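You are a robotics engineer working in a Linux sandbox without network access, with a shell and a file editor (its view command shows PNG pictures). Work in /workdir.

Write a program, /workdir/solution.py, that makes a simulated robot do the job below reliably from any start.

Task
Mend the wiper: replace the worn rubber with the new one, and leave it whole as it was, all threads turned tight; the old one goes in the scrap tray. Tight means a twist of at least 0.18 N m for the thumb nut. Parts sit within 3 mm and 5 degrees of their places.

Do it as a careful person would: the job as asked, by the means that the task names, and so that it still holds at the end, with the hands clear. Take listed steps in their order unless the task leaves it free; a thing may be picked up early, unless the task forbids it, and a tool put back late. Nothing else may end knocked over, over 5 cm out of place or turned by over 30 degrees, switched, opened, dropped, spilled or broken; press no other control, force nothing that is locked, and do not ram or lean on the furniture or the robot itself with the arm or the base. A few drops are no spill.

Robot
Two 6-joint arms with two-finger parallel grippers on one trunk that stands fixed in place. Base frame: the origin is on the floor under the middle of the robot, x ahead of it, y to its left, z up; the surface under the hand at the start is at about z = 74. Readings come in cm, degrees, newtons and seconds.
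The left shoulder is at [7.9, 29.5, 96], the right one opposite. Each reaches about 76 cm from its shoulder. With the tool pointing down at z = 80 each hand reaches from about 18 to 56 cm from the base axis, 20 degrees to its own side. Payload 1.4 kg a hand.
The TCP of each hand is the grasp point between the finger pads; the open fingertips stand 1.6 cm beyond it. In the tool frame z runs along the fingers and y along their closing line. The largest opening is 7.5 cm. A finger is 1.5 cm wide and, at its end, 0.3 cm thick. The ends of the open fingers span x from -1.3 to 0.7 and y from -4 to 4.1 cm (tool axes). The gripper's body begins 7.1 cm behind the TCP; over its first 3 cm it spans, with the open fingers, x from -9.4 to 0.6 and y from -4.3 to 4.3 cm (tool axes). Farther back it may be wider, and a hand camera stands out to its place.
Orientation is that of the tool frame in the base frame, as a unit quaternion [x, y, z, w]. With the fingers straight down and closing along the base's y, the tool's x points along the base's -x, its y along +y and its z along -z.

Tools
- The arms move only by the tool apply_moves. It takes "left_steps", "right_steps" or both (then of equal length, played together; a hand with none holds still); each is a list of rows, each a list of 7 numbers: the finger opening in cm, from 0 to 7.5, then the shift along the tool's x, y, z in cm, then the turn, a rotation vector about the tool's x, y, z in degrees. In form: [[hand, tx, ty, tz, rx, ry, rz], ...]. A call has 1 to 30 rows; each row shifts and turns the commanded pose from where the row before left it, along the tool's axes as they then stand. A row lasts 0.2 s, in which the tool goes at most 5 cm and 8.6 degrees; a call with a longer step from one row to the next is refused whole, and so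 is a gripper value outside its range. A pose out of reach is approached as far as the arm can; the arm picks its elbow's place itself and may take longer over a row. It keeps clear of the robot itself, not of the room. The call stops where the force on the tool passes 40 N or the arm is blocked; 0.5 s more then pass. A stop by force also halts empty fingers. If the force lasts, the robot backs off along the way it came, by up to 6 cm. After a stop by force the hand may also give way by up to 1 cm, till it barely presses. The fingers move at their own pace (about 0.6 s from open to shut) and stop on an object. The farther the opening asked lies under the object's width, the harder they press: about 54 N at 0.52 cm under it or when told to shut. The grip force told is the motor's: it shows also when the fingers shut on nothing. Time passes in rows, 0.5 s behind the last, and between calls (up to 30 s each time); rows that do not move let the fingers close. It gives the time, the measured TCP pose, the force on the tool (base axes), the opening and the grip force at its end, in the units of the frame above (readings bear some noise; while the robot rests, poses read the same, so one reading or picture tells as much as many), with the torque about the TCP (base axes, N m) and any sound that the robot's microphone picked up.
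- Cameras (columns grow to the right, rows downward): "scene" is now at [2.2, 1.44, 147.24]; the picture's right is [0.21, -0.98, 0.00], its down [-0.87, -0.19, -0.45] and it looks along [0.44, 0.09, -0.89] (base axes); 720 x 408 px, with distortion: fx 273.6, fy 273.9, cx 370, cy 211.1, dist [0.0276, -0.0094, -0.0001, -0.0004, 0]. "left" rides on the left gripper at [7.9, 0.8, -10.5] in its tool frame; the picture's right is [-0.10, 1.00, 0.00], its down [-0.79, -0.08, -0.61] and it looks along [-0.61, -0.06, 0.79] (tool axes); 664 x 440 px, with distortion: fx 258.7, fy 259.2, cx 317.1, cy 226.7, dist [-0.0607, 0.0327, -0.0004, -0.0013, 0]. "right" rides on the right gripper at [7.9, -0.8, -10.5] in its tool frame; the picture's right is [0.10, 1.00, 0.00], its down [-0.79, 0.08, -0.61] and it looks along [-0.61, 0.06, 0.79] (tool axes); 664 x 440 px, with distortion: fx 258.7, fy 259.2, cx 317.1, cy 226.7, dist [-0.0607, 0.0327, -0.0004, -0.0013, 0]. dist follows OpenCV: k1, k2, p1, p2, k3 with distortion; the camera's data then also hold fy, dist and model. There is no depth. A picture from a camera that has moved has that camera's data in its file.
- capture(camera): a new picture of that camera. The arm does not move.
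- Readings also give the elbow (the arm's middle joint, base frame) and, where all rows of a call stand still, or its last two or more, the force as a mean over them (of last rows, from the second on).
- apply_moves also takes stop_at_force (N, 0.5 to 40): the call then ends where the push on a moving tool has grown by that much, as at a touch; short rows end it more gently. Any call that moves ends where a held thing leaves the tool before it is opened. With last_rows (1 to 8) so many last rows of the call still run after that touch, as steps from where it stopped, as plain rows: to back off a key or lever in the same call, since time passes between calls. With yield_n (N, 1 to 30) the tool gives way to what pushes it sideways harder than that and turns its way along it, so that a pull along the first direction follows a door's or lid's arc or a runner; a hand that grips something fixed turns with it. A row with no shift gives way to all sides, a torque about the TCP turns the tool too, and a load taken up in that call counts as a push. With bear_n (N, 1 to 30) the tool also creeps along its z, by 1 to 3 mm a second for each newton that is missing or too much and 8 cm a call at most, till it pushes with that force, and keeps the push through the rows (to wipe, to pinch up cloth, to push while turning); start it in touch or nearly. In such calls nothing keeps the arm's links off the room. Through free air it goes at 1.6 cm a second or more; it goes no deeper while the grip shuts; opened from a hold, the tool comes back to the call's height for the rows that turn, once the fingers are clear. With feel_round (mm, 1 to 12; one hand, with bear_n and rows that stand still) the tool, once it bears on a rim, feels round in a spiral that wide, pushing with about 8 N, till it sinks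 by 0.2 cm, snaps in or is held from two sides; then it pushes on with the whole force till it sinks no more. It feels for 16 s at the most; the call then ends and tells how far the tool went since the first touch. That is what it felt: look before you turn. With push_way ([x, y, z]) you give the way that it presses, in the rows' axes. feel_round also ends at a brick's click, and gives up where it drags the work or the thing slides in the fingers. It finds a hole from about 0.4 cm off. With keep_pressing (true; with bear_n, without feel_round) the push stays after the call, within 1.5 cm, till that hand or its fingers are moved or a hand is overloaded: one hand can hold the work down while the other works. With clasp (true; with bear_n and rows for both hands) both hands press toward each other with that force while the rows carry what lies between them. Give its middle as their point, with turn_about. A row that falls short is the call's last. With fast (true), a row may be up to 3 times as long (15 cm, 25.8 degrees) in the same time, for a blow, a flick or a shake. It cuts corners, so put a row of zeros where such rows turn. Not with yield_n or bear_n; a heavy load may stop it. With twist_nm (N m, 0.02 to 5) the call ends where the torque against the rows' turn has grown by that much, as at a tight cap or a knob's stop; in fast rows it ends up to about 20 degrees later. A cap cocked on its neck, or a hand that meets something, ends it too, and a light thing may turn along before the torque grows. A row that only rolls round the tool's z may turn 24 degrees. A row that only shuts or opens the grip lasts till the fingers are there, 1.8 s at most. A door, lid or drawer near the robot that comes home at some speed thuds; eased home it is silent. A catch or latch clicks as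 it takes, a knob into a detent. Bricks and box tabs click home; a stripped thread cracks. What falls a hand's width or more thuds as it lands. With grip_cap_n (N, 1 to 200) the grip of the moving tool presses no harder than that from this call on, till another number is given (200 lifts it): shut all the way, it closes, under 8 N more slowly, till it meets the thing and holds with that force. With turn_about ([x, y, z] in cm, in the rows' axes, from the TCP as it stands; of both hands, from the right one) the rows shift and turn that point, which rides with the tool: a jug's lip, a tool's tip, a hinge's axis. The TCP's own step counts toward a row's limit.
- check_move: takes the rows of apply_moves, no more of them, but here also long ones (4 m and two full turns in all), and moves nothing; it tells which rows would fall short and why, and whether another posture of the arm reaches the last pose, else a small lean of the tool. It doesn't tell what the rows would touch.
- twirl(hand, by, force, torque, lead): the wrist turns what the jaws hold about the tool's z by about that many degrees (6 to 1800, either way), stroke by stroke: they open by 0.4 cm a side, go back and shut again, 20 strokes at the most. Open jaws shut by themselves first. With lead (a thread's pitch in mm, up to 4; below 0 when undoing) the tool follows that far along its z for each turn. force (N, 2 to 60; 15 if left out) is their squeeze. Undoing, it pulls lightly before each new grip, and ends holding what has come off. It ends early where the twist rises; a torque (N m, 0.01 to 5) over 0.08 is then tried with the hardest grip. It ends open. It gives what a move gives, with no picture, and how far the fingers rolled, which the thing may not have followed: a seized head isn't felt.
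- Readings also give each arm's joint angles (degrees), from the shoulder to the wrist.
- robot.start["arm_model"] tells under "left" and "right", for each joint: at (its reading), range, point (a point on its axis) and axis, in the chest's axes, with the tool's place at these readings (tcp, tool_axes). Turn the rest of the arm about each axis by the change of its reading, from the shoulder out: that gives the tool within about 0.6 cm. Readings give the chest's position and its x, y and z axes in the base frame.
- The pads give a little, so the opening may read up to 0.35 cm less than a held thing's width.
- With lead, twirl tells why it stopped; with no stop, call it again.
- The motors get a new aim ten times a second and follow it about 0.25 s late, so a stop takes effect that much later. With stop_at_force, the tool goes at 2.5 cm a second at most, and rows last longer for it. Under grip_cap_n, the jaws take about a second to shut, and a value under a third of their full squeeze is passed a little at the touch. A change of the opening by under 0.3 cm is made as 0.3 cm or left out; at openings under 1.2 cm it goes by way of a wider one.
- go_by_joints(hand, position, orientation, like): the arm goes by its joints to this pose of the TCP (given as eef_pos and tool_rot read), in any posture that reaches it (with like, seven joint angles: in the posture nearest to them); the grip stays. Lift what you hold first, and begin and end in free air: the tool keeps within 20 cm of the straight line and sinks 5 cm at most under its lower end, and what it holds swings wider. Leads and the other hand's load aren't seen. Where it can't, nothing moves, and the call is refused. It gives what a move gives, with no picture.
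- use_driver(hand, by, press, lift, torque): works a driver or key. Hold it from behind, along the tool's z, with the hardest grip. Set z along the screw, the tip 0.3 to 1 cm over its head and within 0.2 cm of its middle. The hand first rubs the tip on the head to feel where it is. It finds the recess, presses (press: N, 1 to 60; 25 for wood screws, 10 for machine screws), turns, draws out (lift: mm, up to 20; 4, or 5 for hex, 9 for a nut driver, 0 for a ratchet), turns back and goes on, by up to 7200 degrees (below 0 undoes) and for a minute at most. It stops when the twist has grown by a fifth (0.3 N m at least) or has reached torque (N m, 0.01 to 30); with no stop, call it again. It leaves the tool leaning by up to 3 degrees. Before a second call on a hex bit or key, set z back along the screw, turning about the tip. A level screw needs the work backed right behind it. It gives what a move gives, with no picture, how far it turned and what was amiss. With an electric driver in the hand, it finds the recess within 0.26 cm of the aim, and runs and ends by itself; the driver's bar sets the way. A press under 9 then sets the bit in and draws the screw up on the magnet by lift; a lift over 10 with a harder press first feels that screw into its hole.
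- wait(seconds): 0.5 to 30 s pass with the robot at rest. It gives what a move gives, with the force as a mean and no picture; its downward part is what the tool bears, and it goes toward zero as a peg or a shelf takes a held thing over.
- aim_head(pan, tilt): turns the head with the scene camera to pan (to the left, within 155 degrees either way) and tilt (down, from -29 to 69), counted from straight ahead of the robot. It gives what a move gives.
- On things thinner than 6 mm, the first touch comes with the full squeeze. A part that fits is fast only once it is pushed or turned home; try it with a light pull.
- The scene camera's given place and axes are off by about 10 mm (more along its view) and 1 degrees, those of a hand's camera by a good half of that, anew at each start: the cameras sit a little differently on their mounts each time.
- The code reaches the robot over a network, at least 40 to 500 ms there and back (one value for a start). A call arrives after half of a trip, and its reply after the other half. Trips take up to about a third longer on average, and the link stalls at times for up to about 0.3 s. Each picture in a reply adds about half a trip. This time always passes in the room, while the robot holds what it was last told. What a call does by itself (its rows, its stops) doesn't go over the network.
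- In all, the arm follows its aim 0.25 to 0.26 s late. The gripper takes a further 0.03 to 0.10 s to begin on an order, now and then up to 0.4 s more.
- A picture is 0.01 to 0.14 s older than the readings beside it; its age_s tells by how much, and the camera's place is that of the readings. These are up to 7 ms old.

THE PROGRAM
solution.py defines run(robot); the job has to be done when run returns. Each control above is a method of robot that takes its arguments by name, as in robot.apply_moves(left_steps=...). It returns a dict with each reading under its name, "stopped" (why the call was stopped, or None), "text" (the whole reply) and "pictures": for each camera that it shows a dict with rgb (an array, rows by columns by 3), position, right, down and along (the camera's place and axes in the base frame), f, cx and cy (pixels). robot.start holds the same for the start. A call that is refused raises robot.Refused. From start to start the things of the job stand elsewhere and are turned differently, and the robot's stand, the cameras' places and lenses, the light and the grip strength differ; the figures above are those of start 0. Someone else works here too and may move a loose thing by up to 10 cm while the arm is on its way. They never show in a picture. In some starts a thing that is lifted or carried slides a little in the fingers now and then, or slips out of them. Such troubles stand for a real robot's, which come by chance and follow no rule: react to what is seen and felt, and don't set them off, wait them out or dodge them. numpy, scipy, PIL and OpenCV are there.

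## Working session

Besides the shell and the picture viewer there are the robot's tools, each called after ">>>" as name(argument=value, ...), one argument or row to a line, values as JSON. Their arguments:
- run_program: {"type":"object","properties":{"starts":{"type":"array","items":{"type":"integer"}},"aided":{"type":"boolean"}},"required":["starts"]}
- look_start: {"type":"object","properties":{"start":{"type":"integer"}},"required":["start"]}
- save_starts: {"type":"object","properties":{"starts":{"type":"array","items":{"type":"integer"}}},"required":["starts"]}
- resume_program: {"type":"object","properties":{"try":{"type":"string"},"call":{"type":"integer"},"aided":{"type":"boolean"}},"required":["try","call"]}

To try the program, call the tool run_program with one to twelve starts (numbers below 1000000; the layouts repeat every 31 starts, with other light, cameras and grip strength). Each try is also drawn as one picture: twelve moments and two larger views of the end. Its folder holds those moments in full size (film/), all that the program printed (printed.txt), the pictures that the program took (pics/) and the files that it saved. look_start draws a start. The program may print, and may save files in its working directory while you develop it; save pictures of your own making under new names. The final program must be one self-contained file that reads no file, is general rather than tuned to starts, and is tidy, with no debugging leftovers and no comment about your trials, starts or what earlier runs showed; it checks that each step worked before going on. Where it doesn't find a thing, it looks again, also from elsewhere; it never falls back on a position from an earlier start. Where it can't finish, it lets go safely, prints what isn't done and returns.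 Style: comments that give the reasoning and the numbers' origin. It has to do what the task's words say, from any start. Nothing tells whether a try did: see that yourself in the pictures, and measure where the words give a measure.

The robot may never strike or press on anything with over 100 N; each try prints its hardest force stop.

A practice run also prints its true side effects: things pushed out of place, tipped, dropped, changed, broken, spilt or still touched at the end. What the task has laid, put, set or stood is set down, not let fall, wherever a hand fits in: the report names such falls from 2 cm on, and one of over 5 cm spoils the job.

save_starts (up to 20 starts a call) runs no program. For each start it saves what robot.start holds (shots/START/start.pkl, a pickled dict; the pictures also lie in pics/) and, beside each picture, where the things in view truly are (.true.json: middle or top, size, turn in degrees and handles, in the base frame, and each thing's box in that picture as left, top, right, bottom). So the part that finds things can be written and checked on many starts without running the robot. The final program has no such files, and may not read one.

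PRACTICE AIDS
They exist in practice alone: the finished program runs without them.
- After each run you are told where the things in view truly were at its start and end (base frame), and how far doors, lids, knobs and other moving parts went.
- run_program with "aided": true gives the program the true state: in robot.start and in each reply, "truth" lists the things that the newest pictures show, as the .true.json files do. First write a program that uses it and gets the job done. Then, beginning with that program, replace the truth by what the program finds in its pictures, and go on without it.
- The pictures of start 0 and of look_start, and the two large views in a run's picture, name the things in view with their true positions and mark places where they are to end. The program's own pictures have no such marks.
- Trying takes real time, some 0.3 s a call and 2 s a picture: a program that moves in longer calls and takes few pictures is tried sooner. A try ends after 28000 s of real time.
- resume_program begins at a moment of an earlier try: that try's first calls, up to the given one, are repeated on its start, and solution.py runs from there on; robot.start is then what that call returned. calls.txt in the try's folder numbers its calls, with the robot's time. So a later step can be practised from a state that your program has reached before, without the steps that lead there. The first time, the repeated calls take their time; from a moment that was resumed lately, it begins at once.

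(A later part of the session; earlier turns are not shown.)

```bash
cd /workdir && cat src/p4_job.py
```

```text
# ---------------------------------------------------------------------------------------------
# Finding, taking and putting things
# ---------------------------------------------------------------------------------------------

CARRY = 4.7         # loads and fingertips travel this high: just over the nuts, the tallest things
ELBOWS = (48, 28)   # the least bend of the elbow: as wished, and if nothing else reaches
ROOM = 2.0          # the jaws open this much wider than what they are to take

# How far a thing may lie from its guessed pose: shift and turn, in its own axes.
LOOSE = (2, 2, 1.5, 4, 4, 6)            # before the arm has learnt its offsets
FAIR = (1.5, 1.5, 0.5, 1, 1, 5)         # after that
CLOSE = (1, 1, 0.1, 0.3, 0.3, 3)        # flat on the table where the arm has learnt them
TOUCHED = (1, 1, 0.1, 1, 1, 3)          # when its height has been felt
IN_JAWS = (0.5, 0.2, 0.3, 2, 4, 2)
FALLEN = (2, 2, 1.5, 12, 12, 8)
SEEN = 0.55         # share of a shape's edges that a true fit finds; false ones stay under 0.45

# Tolerances (shift and turn) of a grasp that has to be exact, and of one at the end of the reach.
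EXACT, ROUGH = (0.15, 0.15, 0.1, 1.2, 1.2, 1.5), (0.4, 0.4, 0.3, 2.5, 2.5, 3)


def grasps(box, low, most_lean=9, most_offset=8):
    """Ways to take a long box across its width, plainest first, as tool poses in its frame.

    The lowest point of the fingers comes to the height `low`. Pitch and an offset along the box
    gain reach at no risk; a lean twists the thing, so it comes last.
    """
    most_offset = min(most_offset, box[1, 0] // 2 * 2)
    ways = itertools.product(np.arange(-most_offset, most_offset + 1, 2), range(-30, 21, 10),
                             range(-most_lean, most_lean + 1, 3), (0, 180))
    for offset, pitch, lean, yaw in sorted(ways, key=lambda w: abs(w[0]) / 2 + abs(w[1]) / 10 + abs(w[2])):
        lift = np.abs(np.sin(np.radians([pitch, lean]))) @ [0.6, (np.ptp(box[:, 1]) + ROOM) / 2]
        yield down((offset, box.mean(0)[1], low + lift), yaw, pitch, lean) @ shift(z=-FINGERTIP)


class Bench:
    """The two arms and the things on the table."""

    def __init__(self, robot):
        self.robot = robot
        self.arms = self.left, self.right = Arm(robot, "left"), Arm(robot, "right")
        self.worn, self.new = Rubber("worn rubber", "orange", ORANGE), Rubber("new rubber", "green", GREEN)
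        self.wiper, self.bar, self.tray = Wiper(self.worn), Bar(), Tray()
        self.board = Thing("board", BOARD, "wood or green")
        self.nuts = {u: Nut() for u in STUDS}
        self.head_error, self.table_edge = np.zeros(3), None
        self.mishaps = 0        # in the step at hand

    def others(self, thing):
        """The other things that lie on the table by themselves."""
        things = [self.wiper, self.tray, self.board, self.new, self.worn, self.bar, *self.nuts.values()]
        return [other for other in things if other is not thing and other.pose is not None]

    def twins(self, thing):
        """Places of things that look the same as this one."""
        if not isinstance(thing, Nut):
            return []
        return [other.middle for other in self.others(thing) if isinstance(other, Nut)] + \
            [apply(self.wiper.pose, (u, 0, 0)) for u in self.wiper.nuts]

    # --- getting about ---

    def travel(self, arm, goal, low=None):
        """Up until everything is cleared, over, and down; a load hangs `low` under the TCP."""
        if not arm.anchored:
            arm.anchor()
        # Friction lets a plain move sag by a centimetre. A load goes low instead, and exactly.
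        height = TABLE + CARRY + (FINGERTIP + 1.5 if low is None else low)
        over = [raised(T, max(0, height - T[2, 3])) for T in (arm.pose, goal)]
        if low is None and np.abs(gap(arm.pose, goal)[[0, 1, 5]] / [2, 2, 15]).max() < 1 and \
                goal[2, 3] < arm.pose[2, 3] - 1:
            arrived = arm.glide(goal, 0.8)      # nearly straight down
        elif low is None:
            arrived = arm.move(*over, goal)
        else:
            arrived = (arm.glide(over[0], 0.8, rest=False)
                       and arm.follow(arm.way(arm.q, over[1], 2.0, 10), rest=False)
                       and arm.glide(goal, 0.8))
        if not arrived:
            raise Stuck(f"the {arm.name} arm is stopped on its way")

    def park(self, arm):
        """Out to its own side, clear of the other arm and of the head's view."""
        if not arm.parked:
            self.travel(arm, down((26, 34 * arm.side, 93), 15 * arm.side))
            arm.parked = True

    def use(self, arm):
        self.park(self.right if arm is self.left else self.left)
        arm.parked = False
        return arm

    def nearest_arms(self, p):
        return sorted(self.arms, key=lambda arm: np.linalg.norm(p[:2] - arm.base))

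    def viewpoint(self, arm, target, height, swing=0):
        """A tool pose with the camera this high over the target, which shows ahead of the fingers."""
        yaw = arm.bearing(target) + swing
        for pitch in range(0, -50, -10):
            back = height * np.tan(np.radians(20 - pitch))
            T = down(apply(lying(target, yaw), (-back, 0, height)), yaw, pitch) @ shift(*-arm.mount[:3, 3])
            if arm.reaches(T):
                return T
        return None

    # --- finding ---

    def survey(self, *things):
        """Find the things with the head's camera, to within 2 or 3 cm."""
        for arm in self.arms:
            self.park(arm)
        missing = [thing for thing in things if thing.patches]
        for pan in (0, 25, -25):
            if not missing:
                return
            self.robot.aim_head(pan=pan, tilt=62)
            view = View(self.robot.capture(camera="scene")["pictures"]["scene"])
            view.camera = shift(*self.head_error) @ view.camera
            if self.table_edge is None:
                self.table_edge = Plan(view, 0).near_edge()
            for thing in list(missing):
                score, place, yaw = Plan(view, thing.face).search(
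                    thing.patches, thing.yaws(0, 180, 6), avoid=self.twins(thing))
                note('survey', thing.name, '%.2f' % score, np.array(place), yaw)
                if score > 0.3:
                    thing.pose = thing.on_table(place, yaw)
                    missing.remove(thing)
        if missing:
            raise Stuck(f"the {missing[0].name} is nowhere to be seen")

    def guesses(self, view, thing):
        """Lists of poses that the thing may have: where it was, then farther and farther off."""
        last = levelled(thing.pose)
        yield [thing.pose if thing.fallen else last]
        if not thing.patches:
            yield [scan(view, thing.shape, last, 2, 4)]
            yield [scan(view, thing.shape, last, 12, 30)]
            return
        table = thing.laid(last)[2, 3]
        for span, step in ((9, 3), (180, 6)):
            poses = []
            for z in table + np.array([0, 1.5, 3]) if thing.fallen else [last[2, 3]]:
                _, place, yaw = Plan(view, thing.face + z - table).search(
                    thing.patches, thing.yaws(yaw_of(last), span, step), last[:2, 3], self.twins(thing))
                pose = lying((*place, z), yaw)
                poses += [pose] + [thing.reversed(pose)] * thing.lopsided
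            yield poses

    def sight(self, arm, thing, spread=FAIR, view=None):
        """Look from where the hand is and update the thing's pose. Returns the fit, or None."""
        view, fits = view or arm.look(), []
        for guesses in self.guesses(view, thing):
            fits += [best_fit(view, thing.shape, guess, FALLEN if thing.fallen else spread)
                     for guess in guesses]
            fit = max(fits, key=lambda fit: fit.merit)
            if fit.share > 0.75:
                break
        note('sight', thing.name, gap(thing.pose, fit.pose), '%.2f %d' % (fit.share, fit.count))
        if fit.share < SEEN:
            return None
        thing.pose = fit.pose
        if thing.fallen and np.abs(gap(fit.pose, thing.laid(fit.pose)) / [1, 1, 0.45, 5, 5, 1]).max() < 1:
            thing.fallen, thing.pose = False, thing.laid(fit.pose)
        return fit

    def find(self, arm, thing, spread=FAIR):
        """Go and look at a thing: where it was, then from other sides, then with the head."""
        for again in (False, True):
            if again:
                self.survey(thing)
            for height, swing in ((21, 0), (28, 40), (28, -40)):
                T = self.viewpoint(arm, thing.middle, height, swing)
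                if T is not None:
                    self.travel(self.use(arm), T)
                    if self.sight(arm, thing, spread):
                        return
        raise Stuck(f"the {arm.name} hand cannot find the {thing.name}")

    def calibrate(self, arm, poses):
        """Learn the arm's joint offsets: seen from any pose, the wiper has to lie at one place,
        flat on the table."""
        sightings, start = [], self.wiper.laid(self.wiper.pose)
        x = np.r_[arm.offsets, arm.rise, np.zeros(3)]

        def wiper(x):
            return moved(start, np.r_[x[7:9], 0, 0, 0, x[9]])

        def misfit(x):
            # The wrist's readings are the least sure; the table's height is good to a few mm.
            errors = [weight @ to_vector(inverse(raised(arm.chain(q + x[:6])[0], x[6]) @ seen) @ wiper(x))
                      for q, seen, weight in sightings]
            return np.concatenate(errors + [x[:7] / [1, 1.5, 2, 3, 3, 3, 0.3]])

        for T in poses:
            self.travel(arm, T)
            arm.relax()
            fit = self.sight(arm, self.wiper, LOOSE)
            if fit:
                # Besides the fit's own error, the links bend by some tenths of a mm and a degree.
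                spread = fit.covariance + np.diag([0.04, 0.04, 0.04, 0.3, 0.3, 0.15]) ** 2
                sightings.append((arm.q, inverse(arm.pose) @ fit.pose,
                                  np.linalg.cholesky(np.linalg.inv(spread)).T))
                x = least_squares(misfit, x, loss="soft_l1").x
                arm.offsets, arm.rise, self.wiper.pose = x[:6], x[6], wiper(x)
        note('cal', x, np.std([gap(wiper(x), arm.fk(q) @ seen) for q, seen, _ in sightings], 0))
        if len(sightings) < len(poses) / 2:
            raise Stuck(f"the {arm.name} hand's camera does not make out the wiper")

    def free_place(self, thing, wish, yaw, room, suits=lambda pose: True):
        """The pose nearest to the wish with this much room round it, of those that suit."""
        places = list(itertools.product(np.arange(22, 43), wish[1] + np.arange(-14, 15)))
        poses = [thing.on_table(p, yaw) for p in places]
        free = np.minimum(clearance(thing.box, poses, self.others(thing)),
                          [apply(pose, thing.corners)[:, 0].min() - self.table_edge for pose in poses])
        cost = np.linalg.norm(np.array(places) - wish, axis=1) + 10 * np.maximum(0, room - free)
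        for k in np.argsort(cost):
            if free[k] > 0.5 and suits(poses[k]):
                return poses[k]
        raise Stuck(f"there is no room for the {thing.name}")

    # --- taking and putting ---

    def take(self, arm, thing, grasp, box, within, force=FULL_GRIP, touch=False, spread=FAIR):
        """Close the jaws on this box of a thing, with two looks at it on the way down."""
        width = np.ptp(box[:, 1])
        arm.opening = width + ROOM
        self.travel(self.use(arm), raised(thing.pose @ grasp, 6))
        seen = self.sight(arm, thing, spread)
        if seen:
            self.travel(arm, raised(thing.pose @ grasp, 2))
            before, seen = thing.middle, self.sight(arm, thing, spread)
        if not seen or np.linalg.norm(thing.middle - before) > 1.5:
            raise Stuck(f"the {thing.name} is no longer where it was")
        arm.glide(raised(thing.pose @ grasp, HOVER * touch))
        if touch:
            self.touch_down(arm, thing, grasp, within)
        else:
            arm.settle(thing.pose @ grasp, within)
        arm.grip(force)
        note('took', thing.name, arm.width, gap(thing.pose @ grasp, arm.pose))
        if abs(arm.width - width) > 0.45:
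            raise Stuck(f"the {arm.name} hand has missed the {thing.name}")
        arm.held = inverse(arm.pose) @ thing.pose

    def touch_down(self, arm, thing, grasp, within):
        """Land the open fingertips beside the thing. That tells its height, and with the height
        known one picture tells its place; if that is off, land anew."""
        for again in range(3):
            if again:
                arm.nod(HOVER)
            thing.pose = raised(thing.pose, arm.land(np.eye(4), thing.pose @ grasp, within))
            if not self.sight(arm, thing, TOUCHED):
                thing.fallen = True
                raise Stuck(f"the fingers have not come down beside the {thing.name}")
            note('touch', gap(arm.pose, thing.pose @ grasp))
            if (np.abs(gap(arm.pose, thing.pose @ grasp)[:2]) < 0.1 + np.array(within[:2])).all():
                return

    def let_go(self, arm):
        arm.load = arm.held = None
        arm.relax()
        if not arm.opening:
            arm.open(min(arm.width + 1.4, WIDE_OPEN))
        if arm.pose[2, 3] < TABLE + 8:
            arm.glide(raised(arm.pose, 3.0), 0.8)

    def check_load(self, arm):
        """See how the load sits in the fingers now, for it may have slid. Returns the view."""
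        view, shape = arm.look(), arm.load.gripped(arm.width)
        if arm.width < arm.load.width - 0.9:
            raise Stuck(f"the {arm.load.name} has slipped out")
        fits = [Fit(view, shape, arm.pose @ arm.held, IN_JAWS)]
        if fits[0].share < 0.75:
            fits += [Fit(view, shape, arm.pose @ shift(x, 0, z) @ turn(y=pitch) @ arm.held, IN_JAWS)
                     for x, z, pitch in itertools.product((-0.8, 0, 0.8), (0, 0.5), (-10, 0, 10))]
        fit = max(fits, key=lambda fit: fit.merit * (1.2 if fit is fits[0] else 1))
        note('load', arm.load.name, to_vector(inverse(arm.pose @ arm.held) @ fit.pose), '%.2f %d' % (fit.share, fit.count))
        if fit.share > SEEN:
            arm.held = inverse(arm.pose) @ fit.pose
        view.hide(arm.pose @ arm.held, arm.load.box)
        return view

    def lift(self, arm, thing, height):
        """Lift what the jaws have closed on, which now is the arm's load."""
        arm.load, thing.pose, thing.fallen = thing, None, False
        arm.glide(raised(arm.pose, height))
        return self.check_load(arm)

    def carry(self, arm, pose):
        low = arm.pose[2, 3] - apply(arm.pose @ arm.held, arm.load.corners)[:, 2].min()
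        self.travel(arm, pose @ inverse(arm.held), low)

    def holds_well(self, arm, pose, grasp, elbow=ELBOWS[0]):
        return arm.reaches(pose @ grasp, elbow) and arm.reaches(raised(pose @ grasp, 6), elbow)

    def reachable(self, arm, places):
        """The first of the places that the arm can bring its load to."""
        for elbow, place in itertools.product((*ELBOWS, ELBOWS[1] - 8), places):
            if self.holds_well(arm, place, inverse(arm.held), elbow):
                return place
        raise Stuck(f"there is no place within reach for the {arm.load.name}")

    def put(self, arm, places):
        """Set the load down at one of the places. Aiming 4 mm too deep presses with about 3 N."""
        thing, place = arm.load, self.reachable(arm, places)
        self.carry(arm, raised(place, 1.0))
        self.check_load(arm)
        arm.glide(raised(place @ inverse(arm.held), -0.4), rest=False)
        pose = arm.pose @ arm.held
        note('put', thing.name, gap(place, pose))
        thing.pose = lying((*pose[:2, 3], place[2, 3]), yaw_of(pose))
        self.let_go(arm)

    def resting_places(self, arm, thing):
        """Free places on the arm's own side from which it can take the thing as it is to be fitted."""
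        if isinstance(thing, Nut):
            place = self.free_place(thing, (28, 17 * arm.side), 0, 3.5)[:3, 3]
            return [lying(place, arm.bearing(place) - (yaw_of(arm.held) if arm.load else 0))]
        return [self.free_place(thing, (32, 27 * arm.side), -90 + turned, 2.5,
                                lambda pose: self.holds_well(arm, pose, thing.fitting_grasp(arm)))
                for turned in (0, 30 * arm.side, -30 * arm.side)]

    def lay_aside(self, arm):
        self.put(arm, self.resting_places(arm, arm.load))

    def one_of(self, choices, lack):
        """The best of the choices; after mishaps a later one, so as not to repeat them."""
        best = list(itertools.islice(choices, self.mishaps + 1))
        if not best:
            raise Stuck(lack)
        return best[-1]

    def choose_grasp(self, arm, pose, choices, places):
        """A grasp with which the arm reaches a thing at this pose and at one of the places."""
        return self.one_of((grasp for here, there, grasp in itertools.product(ELBOWS, ELBOWS, choices)
                            if self.holds_well(arm, pose, grasp, here)
                            and any(self.holds_well(arm, place, grasp, there) for place in places)),
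                           f"the {arm.name} arm does not reach far enough")

    def pick_up_for(self, arm, thing, places):
        """Take a loose thing in whichever way lets the arm bring it to one of the places."""
        grasp = self.choose_grasp(arm, thing.pose, grasps(thing.box, thing.box[0, 2] + 0.2 * thing.fallen), places)
        note('stage', to_vector(grasp))
        self.take(arm, thing, grasp, thing.box, ROUGH, touch=not thing.fallen)
        self.lift(arm, thing, 1.5)

    def pick_up(self, arm, thing):
        """Take a loose thing as it is to be fitted. If it lies too far off or askew for that,
        first lay it down near the hand."""
        fitting = thing.fitting_grasp(arm)
        for _ in range(3):
            self.find(arm, thing)
            if isinstance(thing, Nut):
                thing.pose = thing.pose @ turn(z=arm.bearing(thing.middle) - yaw_of(thing.pose))
            elif not thing.lopsided and not self.holds_well(arm, thing.pose, fitting):
                thing.pose = thing.reversed(thing.pose)
            if not thing.fallen and self.holds_well(arm, thing.pose, fitting):
                self.take(arm, thing, fitting, thing.box, EXACT, touch=True)
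                self.lift(arm, thing, 1.5)
                return
            self.pick_up_for(arm, thing, self.resting_places(arm, thing))
            self.lay_aside(arm)
        raise Stuck(f"the {thing.name} does not come to lie within reach")

    def free_hands(self):
        """After a mishap: set down what is still held, and note where a lost thing has fallen."""
        for arm in self.arms:
            if arm.load and arm.width > arm.load.width - 0.9:
                try:
                    self.lay_aside(arm)
                except (Stuck, self.robot.Refused):
                    pass
            if arm.load:
                note('DROPPED', arm.load.name, arm.width, (arm.pose @ arm.held)[:3, 3])
                arm.load.pose, arm.load.fallen = arm.load.laid(arm.pose @ arm.held), True
            if not arm.parked:
                self.let_go(arm)
```

```bash
cd /workdir && cat src/p3_arm.py src/p0_geometry.py
```

```text
# ---------------------------------------------------------------------------------------------
# Arms
# ---------------------------------------------------------------------------------------------

JOINTS = [0, 1, 3, 4, 5, 6]      # the third reading belongs to a joint that this arm lacks
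ELBOW, ROLL = 2, 5

# The joints as measured on this robot, in degrees of command ahead of the reading.
SAG = np.array([0, -0.17, -0.2, 0, 0, -0.08])               # middle of the friction band
SLIDING = np.array([0.36, 1.3, 0.75, 0.8, 0.6, 0.58])       # lead that keeps a joint going
BREAKAWAY = np.array([0.52, 1.45, 1.05, 0.95, 0.88, 0.8])   # lead that starts it
PULSE_GAIN = np.array([0.55, 1.1, 1.0, 0.8, 0.7, 0.7])      # travel per degree of lead beyond that
LEAST_STEP = np.array([0.06, 0.15, 0.25, 0.1, 0.08, 0.08])  # scatter of the smallest step
STIFFNESS = np.array([1.4, 1.4, 1.4, 0.175, 0.175, 0.175])  # N m per degree
JOINT_SETS = [np.array(s, bool) for s in itertools.product((0, 1), repeat=6) if any(s)]

FINGERTIP = 1.6     # the fingertips stand this far beyond the TCP
HOVER = 0.5         # a landing starts this high, clear of the heights' errors
WIDE_OPEN = 7.5
FULL_GRIP = 200     # the grip cap that lifts the cap


class Arm:
    """One arm, steered in joint space.

    Its joints are soft, stick by a degree or so, and read some degrees off their true angles.
    So the arm keeps a model of itself with these offsets, plans joint angles with it, leads each
    joint by its friction, and turns the result into rows. `pose` is the tool's true pose as far
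    as the model knows it.
    """

    def __init__(self, robot, name):
        self.robot, self.name = robot, name
        self.side = 1 if name == "left" else -1
        model, chest = robot.start["arm_model"][name], np.array(robot.start["chest position"])
        self.zero = np.array(model["at"])[JOINTS]
        self.limits = np.array(model["range"])[JOINTS]
        self.points = np.array(model["point"])[JOINTS] + chest
        self.axes = np.array(model["axis"])[JOINTS]
        self.axes /= np.linalg.norm(self.axes, axis=1)[:, None]
        self.home = frame(Rotation.from_matrix(np.array(model["tool_axes"]).T).as_matrix(),
                          np.array(model["tcp"]) + chest)
        self.base = self.points[0, :2]
        self.hand_length = np.linalg.norm(self.home[:3, 3] - self.points[3])
        self.offsets, self.rise = np.zeros(6), 0.0      # true angles and height over the read ones
        self.read(robot.start)
        self.aim_q, self.aim_pose = self.q, self.chain(self.q)[0]    # what the motors were told
        self.anchored = self.parked = False
        self.load = self.held = None        # the thing carried, and its pose in the tool's frame
        self.opening = WIDE_OPEN
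        self.mount = inverse(self.aim_pose) @ View(robot.start["pictures"][name]).camera

    # --- kinematics ---

    def chain(self, q):
        """Tool pose at these joint angles, and its Jacobian (cm and degrees per degree)."""
        T, axes, points = np.eye(4), [], []
        for axis, point, angle in zip(self.axes, self.points, q - self.zero):
            axes.append(T[:3, :3] @ axis)
            points.append(apply(T, point))
            R = rotation(axis * angle)
            T = T @ frame(R, point - R @ point)
        T = T @ self.home
        linear = np.radians(np.cross(axes, T[:3, 3] - np.array(points)))
        return T, np.vstack([linear.T, np.array(axes).T])

    def fk(self, q):
        return raised(self.chain(q + self.offsets)[0], self.rise)

    def jacobian(self, q):
        return self.chain(q + self.offsets)[1]

    def ik(self, T, q):
        q = np.array(q, float)
        for _ in range(25):
            A, J = self.chain(q + self.offsets)
            error = gap(raised(A, self.rise), T)
            if np.abs(error).max() < 1e-3:
                break
            step = np.linalg.solve(J.T @ J + 1e-5 * np.eye(6), J.T @ error)
            q += step * min(1, 20 / np.abs(step).max())
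        return q

    def bearing(self, p):
        return np.degrees(np.arctan2(p[1] - self.base[1], p[0] - self.base[0]))

    def posture(self, T, roll=None):
        """Elbow-up joint angles for a pose with the fingers roughly down."""
        bearing = self.bearing(T[:2, 3])
        if roll is None:
            roll = self.side * wrap(yaw_of(T) - bearing)
        return self.ik(T, [-self.side * bearing, 30, 100, 50, 90, roll])

    def reaches(self, T, elbow=48):
        """Whether the pose leaves room for the joint offsets, with the elbow bent this much."""
        q = self.posture(T)
        inside = (q > self.limits[:, 0] + 5).all() and (q < self.limits[:, 1] - 5).all()
        return inside and q[ELBOW] > elbow and np.abs(gap(self.fk(q), T)).max() < 0.05

    def yaw_at_roll(self, p, roll, pitch=0):
        """The tool's yaw at point p when the last joint stands at `roll`."""
        yaw = self.bearing(p) + self.side * roll
        for _ in range(5):
            yaw += 0.9 * self.side * (roll - self.posture(down(p, yaw, pitch), roll)[ROLL])
        return yaw

    def way(self, q, T, step, swing):
        """Poses from the joint angles q to T that turn the way round which the last joint allows.

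        It is the wrist that goes straight, for that keeps the whole way within reach.
        """
        A, change = self.fk(q), self.posture(T) - q
        yaw = self.side * (change[ROLL] - change[0])
        g = gap(A, frame(rotation((0, 0, -yaw)) @ T[:3, :3], T[:3, 3]))
        n = max(1, int(np.ceil(max(np.linalg.norm(g[:3]) / step,
                                   (abs(yaw) + np.linalg.norm(g[3:])) / swing))))
        poses = []
        for t in np.arange(1, n + 1) / n:
            pose = moved(moved(A, g * t), np.r_[0, 0, 0, 0, 0, yaw * t])
            pose[:2, 3] += self.hand_length * (pose[:2, 2] - (1 - t) * A[:2, 2] - t * T[:2, 2])
            poses.append(pose)
        return poses

    # --- readings and rows ---

    def read(self, reply):
        """Take in a reply. The TCP reads finer than the joints do, so it refines their angles."""
        q = np.array(reply[self.name + "_joint angles"])[JOINTS]
        told = frame(Rotation.from_quat(reply[self.name + "_tool_rot"]).as_matrix(),
                     reply[self.name + "_eef_pos"])
        T, J = self.chain(q)
        weight = np.array([100, 100, 100, 15, 15, 15])      # inverse rounding of the readings
        self.q = q + np.linalg.lstsq(np.vstack([J * weight[:, None], 25 * np.eye(6)]),
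                                     np.r_[gap(T, told) * weight, np.zeros(6)], rcond=None)[0]
        self.width = reply[self.name + "_gripper_width"]
        self.twist = reply[self.name + "_moment"][2]
        return reply

    @property
    def pose(self):
        return self.fk(self.q)

    def play(self, aims, **options):
        """Send joint aims as rows, one aim a row. Returns whether all of them ran."""
        aims = np.array(aims)
        if (aims < self.limits[:, 0]).any() or (aims > self.limits[:, 1]).any():
            raise Stuck(f"the {self.name} arm cannot reach that far")
        for first in range(0, len(aims), 30):
            rows = []
            for q in aims[first:first + 30]:
                # Rows count to 0.01 and add up, so the aim is tracked as rounded.
                step = to_vector(inverse(self.aim_pose) @ self.chain(q)[0]).round(2)
                rows.append([float(self.opening), *step.tolist()])
                self.aim_q, self.aim_pose = q, self.aim_pose @ from_vector(step)
            reply = self.read(self.robot.apply_moves(**{self.name + "_steps": rows}, **options))
            if reply["stopped"] or "out of reach" in reply["text"]:
                self.aim_q, self.aim_pose = self.q, self.chain(self.q)[0]
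                self.anchored = False
                if self.load:
                    raise Stuck(f"the {self.name} hand is stopped or has lost the {self.load.name}")
                return False
        return True

    def anchor(self):
        """After a stop the motors' aim is only roughly known; a pose in the base frame fixes it."""
        q = self.ik(raised(self.pose, 0.5), self.q)
        T = self.chain(q)[0]
        position = T[:3, 3].round(2)
        quaternion = Rotation.from_matrix(T[:3, :3]).as_quat().round(3)
        try:
            self.read(self.robot.go_by_joints(hand=self.name, position=position.tolist(),
                                              orientation=quaternion.tolist()))
        except self.robot.Refused:
            return
        self.aim_q, self.aim_pose = q, frame(Rotation.from_quat(quaternion).as_matrix(), position)
        self.anchored = True

    # --- moves ---

    def ease(self, aims):
        """Play the aims, slowly where the arm is nearly straight: with the elbow under 45 degrees
        the forearm falls behind its reading, by centimetres, if it turns over 10 degrees a second."""
        eased = [self.aim_q]
        for q in aims:
            last = eased[-1]
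            most = np.interp(min(q[ELBOW], last[ELBOW]), (38, 55), (2, 14))      # degrees a row
            n = max(1, int(np.ceil(abs(q[ELBOW] - last[ELBOW]) / most)))
            eased += [last + (q - last) * t for t in np.arange(1, n + 1) / n]
        return self.play(eased[1:], fast=True)

    def move(self, *poses, step=3.0):
        """Through free air by straight lines; good to about a centimetre."""
        aims = [self.aim_q]
        for T in poses:
            for A in self.way(aims[-1], T, step, 4 * step):
                aims.append(self.ik(A, aims[-1]))
        return self.ease(aims[1:])

    def follow(self, poses, press=0.0, rest=True):
        """Along a path with each joint led by its friction; good to 1 or 2 mm.

        `press` is a downward force. It is made of joint torques, because a lower aim would
        also bend the soft wrist sideways.
        """
        q, goal, lead, aims = self.q, self.q, np.zeros(6), []
        for T in poses:
            q = self.ik(T, q)
            going = np.abs(q - goal) > 0.6 * LEAST_STEP
            lead = np.where(going, np.sign(q - goal), lead)
            goal = np.where(going, q, goal)
            torque = -press * np.degrees(self.jacobian(q)[2]) / 100
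            aims.append(goal + SAG + lead * SLIDING + torque / STIFFNESS)
        if rest:
            aims += [aims[-1], q + SAG]
        return self.ease(aims)

    def glide(self, T, step=0.4, **options):
        return self.follow(self.way(self.q, T, step, 7.5 * step), **options)

    def relax(self):
        """Aim where the arm is: it stops pushing, and its links no longer bend."""
        self.play([self.q + SAG], fast=True)

    def open(self, width):
        self.opening = width
        self.play([self.aim_q])

    def grip(self, force=FULL_GRIP):
        self.opening = 0.0
        self.play([self.aim_q], grip_cap_n=force)

    def trim(self, miss, tries=10):
        """Pulse single joints until every entry of miss(q) lies within 1.

        A sticking joint cannot creep, but a short lead beyond its breakaway makes it jump by a
        known amount. Each jump scatters, so as few joints as will do are used.
        """
        breakaway, joints = np.array([BREAKAWAY, BREAKAWAY]), np.arange(6)
        for _ in range(tries):
            q, error = self.q, miss(self.q)
            if np.abs(error).max() < 1:
                return True
            J = np.array([(error - miss(q + d)) / 0.02 for d in 0.02 * np.eye(6)]).T
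            leverage, plans = (J ** 2).sum(0), []
            for used in JOINT_SETS:
                A, step = J[:, used], np.zeros(6)
                step[used] = np.linalg.solve(A.T @ A + np.diag(0.02 * leverage[used] + 0.05),
                                             A.T @ error)
                scatter = (leverage * (LEAST_STEP ** 2 + (0.15 * step) ** 2))[used].sum()
                plans.append((((error - J @ step) ** 2).sum() + scatter, step))
            step = min(plans, key=lambda plan: plan[0])[1]
            sign, size, upward = np.sign(step), np.abs(step), (step > 0).astype(int)
            lead = breakaway[upward, joints] + size + np.minimum(size, 1.5) * (0.9 / PULSE_GAIN - 1)
            self.play([q + SAG + sign * lead] * 2 + [q + SAG + step], fast=True)
            # Friction differs from place to place: learn from how far each joint went.
            went = (self.q - q) * sign
            better = np.clip(0.5 * (0.9 * size - went) / PULSE_GAIN, -0.25, 0.25)
            breakaway[upward, joints] += np.abs(sign) * np.where(went < 0.3 * size,
                                                                 0.15 * BREAKAWAY, better)
        return np.abs(miss(self.q)).max() < 1

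    def settle(self, T, within):
        """Bring the tool to T; `within` holds the tolerances of shift and turn in base axes."""
        return self.trim(lambda q: gap(self.fk(q), T) / within)

    def nod(self, dz):
        """Lower or lift the tool by the shoulder alone. The other joints stay stuck as they
        are, which makes this the arm's one move that repeats to a few tenths of a millimetre."""
        q, step = self.q, np.zeros(6)
        step[1] = dz / self.jacobian(q)[2, 1]
        lead, n = np.sign(step) * SLIDING, int(np.ceil(abs(dz) / 0.2))
        aims = [q + SAG + lead + step * t for t in np.arange(1, n + 1) / n]
        self.play(aims + [aims[-1], q + SAG + step], fast=True)

    def poise(self, held, goal, hover, within):
        """Hover where a nod takes the frame `held` (in the tool's frame) to the pose `goal`."""
        def height(q):
            return (self.fk(q) @ held)[2, 3]

        def miss(q):
            landed, tick = q.copy(), np.array([0, 0.1, 0, 0, 0, 0])
            for _ in range(2):
                z = height(landed)
                landed += tick * (goal[2, 3] - z) / (height(landed + tick) - z)
            error = gap(self.fk(landed) @ held, goal)
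            error[2] = goal[2, 3] + hover - height(q)
            return error / within
        return self.trim(miss)

    def land(self, held, goal, within, press=4.0):
        """Nod the frame `held` down on the goal and so far beyond that it presses with this force
        if something is there. Returns the height over the goal at which it came to rest."""
        self.poise(held, goal, HOVER, within)
        lever = self.jacobian(self.q)[2, 1]
        depth = press * np.degrees(lever) / 100 / STIFFNESS[1] * lever
        self.nod(goal[2, 3] - depth - (self.pose @ held)[2, 3])
        return (self.pose @ held)[2, 3] - goal[2, 3]

    # --- the hand's camera ---

    def picture(self):
        return self.robot.capture(camera=self.name)["pictures"][self.name]

    def look(self):
        view = View(self.picture(), self.pose @ self.mount)
        view.usable &= ~hand_outline(view, self.mount, self.width)
        return view
"""Mend the wiper: swap its worn rubber for the new one and screw it together again.

Units are cm, degrees, N and N m. Poses are 4 x 4 matrices, in the base frame unless named
otherwise. The wiper's own frame lies on the table midway between its two studs: x runs along
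the wiper, y points to its grip and z up. The rubbers and the clamp bar carry that same frame
with them, so a part is in its place when its pose equals the wiper's.
"""
import itertools

import cv2
import numpy as np
from scipy.optimize import least_squares
from scipy.spatial.transform import Rotation

TABLE = 74.0        # height of the table top, from the robot's description


class Stuck(Exception):
    """A step has gone wrong; the text says how."""


# ---------------------------------------------------------------------------------------------
# Poses
# ---------------------------------------------------------------------------------------------

def rotation(vector):
    """Rotation matrix of a rotation vector in degrees."""
    return cv2.Rodrigues(np.radians(np.asarray(vector, float)))[0]


def rotation_vector(R):
    return np.degrees(Rotation.from_matrix(R).as_rotvec())


def frame(R=np.eye(3), p=(0, 0, 0)):
    T = np.eye(4)
    T[:3, :3], T[:3, 3] = R, p
    return T


def shift(x=0, y=0, z=0):
    return frame(p=(x, y, z))


def turn(x=0, y=0, z=0):
    return frame(rotation((x, y, z)))


def inverse(T):
    return frame(T[:3, :3].T, -T[:3, :3].T @ T[:3, 3])


def apply(T, points):
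    return np.asarray(points, float) @ T[:3, :3].T + T[:3, 3]


def from_vector(x):
    """Pose of six numbers: a shift and a rotation vector."""
    return frame(rotation(x[3:]), x[:3])


def to_vector(T):
    return np.r_[T[:3, 3], rotation_vector(T[:3, :3])]


def gap(A, B):
    """Shift and turn, in base axes, that lead from pose A to pose B."""
    return np.r_[B[:3, 3] - A[:3, 3], rotation_vector(B[:3, :3] @ A[:3, :3].T)]


def moved(A, g):
    """Pose A after the shift and turn g, in base axes."""
    return frame(rotation(g[3:]) @ A[:3, :3], A[:3, 3] + g[:3])


def raised(T, dz):
    return shift(z=dz) @ T


def wrap(angle):
    return (angle + 180) % 360 - 180


def yaw_of(T):
    """Heading of a pose, read from its y axis; for a tool that is the closing line."""
    return np.degrees(np.arctan2(-T[0, 1], T[1, 1]))


def lying(p, yaw):
    return frame(rotation((0, 0, yaw)), p)


def levelled(T):
    return lying(T[:3, 3], yaw_of(T))


def down(p, yaw, pitch=0, lean=0):
    """Tool pose with the fingers down. At yaw 0 the camera is on the robot's side of them.

    Pitch tips the tool about its closing line (below 0 the fingers point away from the camera,
    which gains reach); lean tips it sideways.
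    """
    return lying(p, yaw) @ turn(y=180) @ turn(x=lean) @ turn(y=pitch)
```

```bash
cd /workdir && cat src/p2_things.py
```

```text
# ---------------------------------------------------------------------------------------------
# The things of the job
# ---------------------------------------------------------------------------------------------

# Sizes in the wiper's frame, measured in the pictures; a box is its two opposite corners.
RUBBER = np.array([[-11, -3.2, 0.6], [11, 1.3, 1.5]])
BAR = np.array([[-11, -1.09, 1.5], [11, 1.09, 2.5]])
PLATE = np.array([[-11, -1.6, 0], [11, 3.7, 0.6]])
GRIP = np.array([[-11, 3.7, 0], [11, 7.6, 3.0]])
WHOLE = np.array([[-11, -3.2, 0], [11, 7.6, 4.0]])
TRAY = np.array([[-13, -5, 0], [13, 5, 2.2]])
BOARD = np.array([[-12.5, -7, 0], [12.5, 7, 0.6]])
NUT = np.array([[-1.25, -1.25, 0], [1.25, 1.25, 1.5]])  # in its own frame
NUT_HEAD = (0.53, 1.5)                                  # under its head it is narrower
STUDS = (-6, 6)
STUD_TOP, STUD_RADIUS = 3.6, 0.29
TRAY_FLOOR = 0.4

# Weights of red, green and blue in which each thing stands out from what lies beside it.
ORANGE, GREEN, YELLOW = np.array([1, 0, -1]), np.array([-1, 1, 0]), np.array([0.3, 0.7, -1])
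NAVY, DARKER, ANY = np.array([-1, 0, 0.6]), -np.ones(3) / 3, np.zeros(3)


def nut_edges(eye, foot=np.zeros(3)):
    """The outline of a nut's head, and its bore. Brass mirrors, so it may be light or dark."""
    lower, upper = (circle(foot + [0, 0, z], NUT[1, 0], ANY, 24) for z in NUT_HEAD)
    facing = ((eye - upper[:, :3]) * upper[:, 6:9]).sum(1) > 0
    return np.vstack([upper[~facing], lower[facing], circle(foot + [0, 0, NUT[1, 2]], 0.3, -YELLOW, 8)])


def stud_edges(eye, u, foot):
    """The outline of a stud from the height `foot` up. Bare steel may be light or dark."""
    toward = eye[:2] - [u, 0]
    side = np.r_[-toward[1], toward[0], 0] / (np.linalg.norm(toward) + 1e-9)
    rim = circle((u, 0, STUD_TOP - 0.05), STUD_RADIUS, ANY, 14)
    return np.vstack([rim[rim[:, 6:8] @ toward < 0]] + [
        segment([u, 0, foot] + STUD_RADIUS * s, [u, 0, STUD_TOP] + STUD_RADIUS * s, s, ANY, 0.25)
        for s in (side, -side)])


def hole_edges(box, radius, colour):
    return np.vstack([circle((u, 0, box[1, 2]), radius, colour, 16) for u in STUDS])


class Thing:
    """Something on the table: its box, its colour, and where it was last seen."""
    lopsided = False        # whether it differs from itself turned half round

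    def __init__(self, name, box, colour):
        self.name, self.box, self.colour, self.pose = name, box, colour, None
        self.fallen = False     # it may lie aslant, or on top of something

    @property
    def corners(self):
        return list(itertools.product(*self.box.T))

    @property
    def width(self):
        return np.ptp(self.box[:, 1])

    @property
    def middle(self):
        return apply(self.pose, self.box.mean(0))

    @property
    def patches(self):
        return [(self.colour, self.box)]

    @property
    def face(self):
        """Height of the coloured face over the table."""
        return self.box[1, 2] - self.box[0, 2]

    def gripped(self, width):
        """Its shape in jaws that read this width."""
        return self.shape

    def on_table(self, p, yaw):
        return lying((p[0], p[1], TABLE - self.box[0, 2]), yaw)

    def laid(self, pose):
        return self.on_table(pose[:2, 3], yaw_of(pose))

    def yaws(self, around, span, step):
        """The headings that a search has to try."""
        return around + np.arange(-span, span + 1, step)

    def fitting_grasp(self, arm):
        """Square across the middle with the fingertips level with the underside, and turned so
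        that the arm can hold it over the wiper at the work place."""
        return down((0, self.box.mean(0)[1], self.box[0, 2] + FINGERTIP), 0 if arm.side > 0 else 180)

    def reversed(self, pose):
        """The pose that fills the same box the other way round."""
        middle = self.box.mean(0)[1]
        return pose @ shift(y=middle) @ turn(z=180) @ shift(y=-middle)


class Rubber(Thing):
    lopsided = True

    def __init__(self, name, colour, contrast):
        super().__init__(name, RUBBER, colour)
        self.contrast = contrast

    def shape(self, eye):
        return np.vstack([self.outline(eye), hole_edges(RUBBER, 0.35, -self.contrast)])

    def gripped(self, width):
        """Rubber gives in the jaws: it narrows to their reading and the 0.07 cm that the pads give."""
        def shape(eye):
            edges, middle = self.shape(eye), RUBBER.mean(0)[1]
            edges[:, 1] = middle + (edges[:, 1] - middle) * (width + 0.07) / np.ptp(RUBBER[:, 1])
            return edges
        return shape

    def outline(self, eye):
        """The new rubber's sides are as green as its top; the worn one's are nearly black."""
        if self.colour == "green":
            return silhouette(RUBBER, eye, self.contrast)
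        return top_edges(RUBBER, self.contrast)


class Bar(Thing):
    def __init__(self):
        super().__init__("clamp bar", BAR, "navy")

    def shape(self, eye):
        # Against the light its top turns pale, so its edges may go either way.
        return np.vstack([silhouette(BAR, eye, ANY), hole_edges(BAR, 0.385, ANY)])


class Nut(Thing):
    def __init__(self):
        super().__init__("thumb nut", NUT, "brass")

    def shape(self, eye):
        return nut_edges(eye)

    def yaws(self, around, span, step):
        return [around]

    def fitting_grasp(self, arm):
        return down((0, 0, FINGERTIP), 0)


class Tray(Thing):
    def __init__(self):
        super().__init__("scrap tray", TRAY, "red")

    def shape(self, eye):
        return silhouette(TRAY, eye, np.array([1, -1, 0]))


class Wiper(Thing):
    """The handle with whatever is on it; `nuts` tells how far over the bar each nut sits."""

    def __init__(self, rubber):
        super().__init__("wiper", WHOLE, None)
        self.rubber, self.bar, self.nuts = rubber, True, {u: 0.0 for u in STUDS}

    @property
    def patches(self):
        if not self.bar:
            return self.rubber.patches if self.rubber else []
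        lip = np.array([RUBBER[0], [RUBBER[1, 0], BAR[0, 1], RUBBER[1, 2]]])
        return [(self.rubber.colour, lip), ("navy or brass", BAR)]

    @property
    def face(self):
        return 2.0 if self.bar else RUBBER[1, 2]

    def add(self, strip):
        self.bar, self.rubber = (True, self.rubber) if isinstance(strip, Bar) else (False, strip)

    def remove(self, strip):
        self.bar, self.rubber = False, self.rubber if isinstance(strip, Bar) else None

    def yaws(self, around, span, step):
        """Without the bar its colours look the same turned half round."""
        return super().yaws(around, span if self.bar else min(span, 60), step)

    def shape(self, eye):
        feet = [np.array([u, 0, BAR[1, 2] + lift]) for u, lift in self.nuts.items()]
        if self.rubber is None:
            edges = np.vstack([top_edges(PLATE, ANY)] + [stud_edges(eye, u, PLATE[1, 2]) for u in STUDS])
            return unhidden(edges[edges[:, 1] < PLATE[1, 1] - 0.2], eye, [GRIP])
        slack = self.rubber.colour == "green" or len(self.nuts) < 2     # once opened, the strips have play
        edges = loose(self.rubber.outline(eye), slack)
        if self.bar:
            # Behind the bar, 2 mm of rubber lie in its shade: unless hidden, they make the outline.
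            bar = silhouette(BAR, eye, NAVY - GREEN * (self.rubber.colour == "green"))
            back = silhouette(RUBBER, eye, DARKER)
            back = unhidden(back[back[:, 1] > RUBBER[1, 1] - 0.01], eye, [BAR])
            if len(back) > 10:
                bar = bar[bar[:, 1] < BAR[1, 1] - 0.01]
            edges = np.vstack([edges[edges[:, 1] < BAR[0, 1] - 0.2], loose(back, slack), loose(bar, 2 * slack)])
        edges = unhidden(edges, eye, [GRIP] + [BAR] * self.bar + [NUT + foot for foot in feet])
        top = BAR[1, 2] if self.bar else RUBBER[1, 2]
        return np.vstack([edges] + [nut_edges(eye, foot) for foot in feet]
                         + [stud_edges(eye, u, top) for u in STUDS if u not in self.nuts])


def clearance(box, poses, others):
    """For a box at each of the poses, its distance to the nearest of the other things."""
    (x0, y0, _), (x1, y1, _) = box
    points = [(x, y, 0) for x in np.linspace(x0, x1, 2 + int((x1 - x0) / 2))
              for y in np.linspace(y0, y1, 2 + int((y1 - y0) / 2))]
    points, least = np.array([apply(pose, points) for pose in poses]), np.full(len(poses), np.inf)
    for other in others:
        local = apply(inverse(levelled(other.pose)), points)[..., :2]
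        beyond = np.maximum(other.box[0, :2] - local, local - other.box[1, :2])
        distance = np.linalg.norm(np.maximum(beyond, 0), axis=-1) + np.minimum(beyond.max(-1), 0)
        least = np.minimum(least, distance.min(1))
    return least


# --- searching the table from above ---

CELL = 0.25
PLAN_X = np.arange(14, 76, CELL)        # ends before the leaflet, whose drawings have the same colours
PLAN_Y = np.arange(-56, 56, CELL)


def ramp(value, low, high):
    return np.clip((value - low) / (high - low), 0, 1)


class Plan:
    """A view redrawn from straight above at one height, as maps of how much each cell has of
    each thing's colour. Colours count relative to the table's, which cancels light and tint."""

    def __init__(self, view, height):
        x, y = np.meshgrid(PLAN_X, PLAN_Y, indexing="ij")
        uv = view.pixels(np.eye(4), np.stack([x, y, np.full_like(x, TABLE + height)], -1))
        self.seen = view.shows(uv)
        level = np.log(np.maximum(view.sample(uv, cv2.GaussianBlur(view.image, (0, 0), 0.7)), 0) + 6)
        maps = np.stack([level[..., 0] - level[..., 1], level[..., 2] - level[..., 1], level[..., 1]], -1)
        plain = self.seen & (np.abs(maps[..., :2]).max(-1) < 0.25)
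        if plain.sum() > 100:
            plain &= maps[..., 2] > np.percentile(maps[plain, 2], 70) - 0.5
            maps -= np.median(maps[plain], axis=0)
        red, blue, light = np.moveaxis(maps, -1, 0)     # logarithms: red and blue over green, green
        self.light = light
        self.colours = {
            "green": ramp(-red, 0.2, 0.45),
            "red": ramp(red, 0.45, 0.7) * ramp(blue + 0.5 * red, 0.0, 0.2),
            "orange": ramp(red, 0.2, 0.34) * ramp(-blue - 0.4 * red, 0.0, 0.12),
            "brass": ramp(-blue - 1.3 * np.abs(red), 0.15, 0.4),
            "navy": ramp(-light, 0.2, 0.5) * ramp(blue - red, 0.06, 0.18) * ramp(red, -0.3, -0.2),
        }
        self.colours["navy or brass"] = np.maximum(self.colours["navy"], self.colours["brass"])
        wood = ramp(red, 0.05, 0.11) * ramp(-blue, 0.1, 0.18) * ramp(-red, -0.32, -0.24)
        self.colours["wood or green"] = np.maximum(wood, self.colours["green"])

    def near_edge(self):
        """The x at which the table ends towards the robot: there the whole row turns dark."""
        rows = np.median(self.light[:, np.abs(PLAN_Y) < 30], axis=1)
        steps = np.flatnonzero((rows[4:] - rows[:-4] > 0.2) & (PLAN_X[4:] < 30))
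        return PLAN_X[steps.max() + 2] if len(steps) else PLAN_X[0]

    def search(self, patches, yaws, near=None, avoid=()):
        """Best place for a pattern of (colour, box) patches: its score (1 at best), x and y, yaw.

        A patch gains where it covers its colour, and loses where it covers another or where its
        colour goes on beyond it. What is out of sight counts neither way. With `near`, only
        places count that a thing may have been moved to from there.
        """
        half = int((max(np.abs(box[:, :2]).max() for _, box in patches) * 1.15 + 1.5) / CELL)
        grid = np.stack(np.meshgrid(*[np.arange(-half, half + 1) * CELL] * 2, indexing="ij"), -1)
        allowed = np.ones(self.seen.shape, bool) if near is None else \
            np.hypot(PLAN_X[:, None] - near[0], PLAN_Y - near[1]) < 15
        for place in avoid:
            allowed &= np.hypot(PLAN_X[:, None] - place[0], PLAN_Y - place[1]) > 4.5
        best = (-1.0, (0, 0), 0)
        for yaw in yaws:
            local, score, area = grid @ rotation((0, 0, yaw))[:2, :2], 0, 0
            for colour, box in patches:
                beyond = np.maximum(box[0, :2] - local, local - box[1, :2]).max(-1)
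                inside, around = ramp(-beyond, -CELL / 2, CELL / 2), (beyond > 0.3) & (beyond < 1.3)
                has = (self.colours[colour] * self.seen).astype(np.float32)
                score = score + self.correlate(has, 1.4 * inside - 0.5 * around) \
                    - self.correlate(self.seen, 0.4 * inside)
                area += inside.sum()
            i, j = np.unravel_index(np.where(allowed, score, -np.inf).argmax(), score.shape)
            if score[i, j] / area > best[0]:
                best = (score[i, j] / area, (PLAN_X[i], PLAN_Y[j]), yaw)
        return best

    @staticmethod
    def correlate(image, kernel):
        return cv2.filter2D(image.astype(np.float32), -1, kernel.astype(np.float32),
                            borderType=cv2.BORDER_CONSTANT)
```

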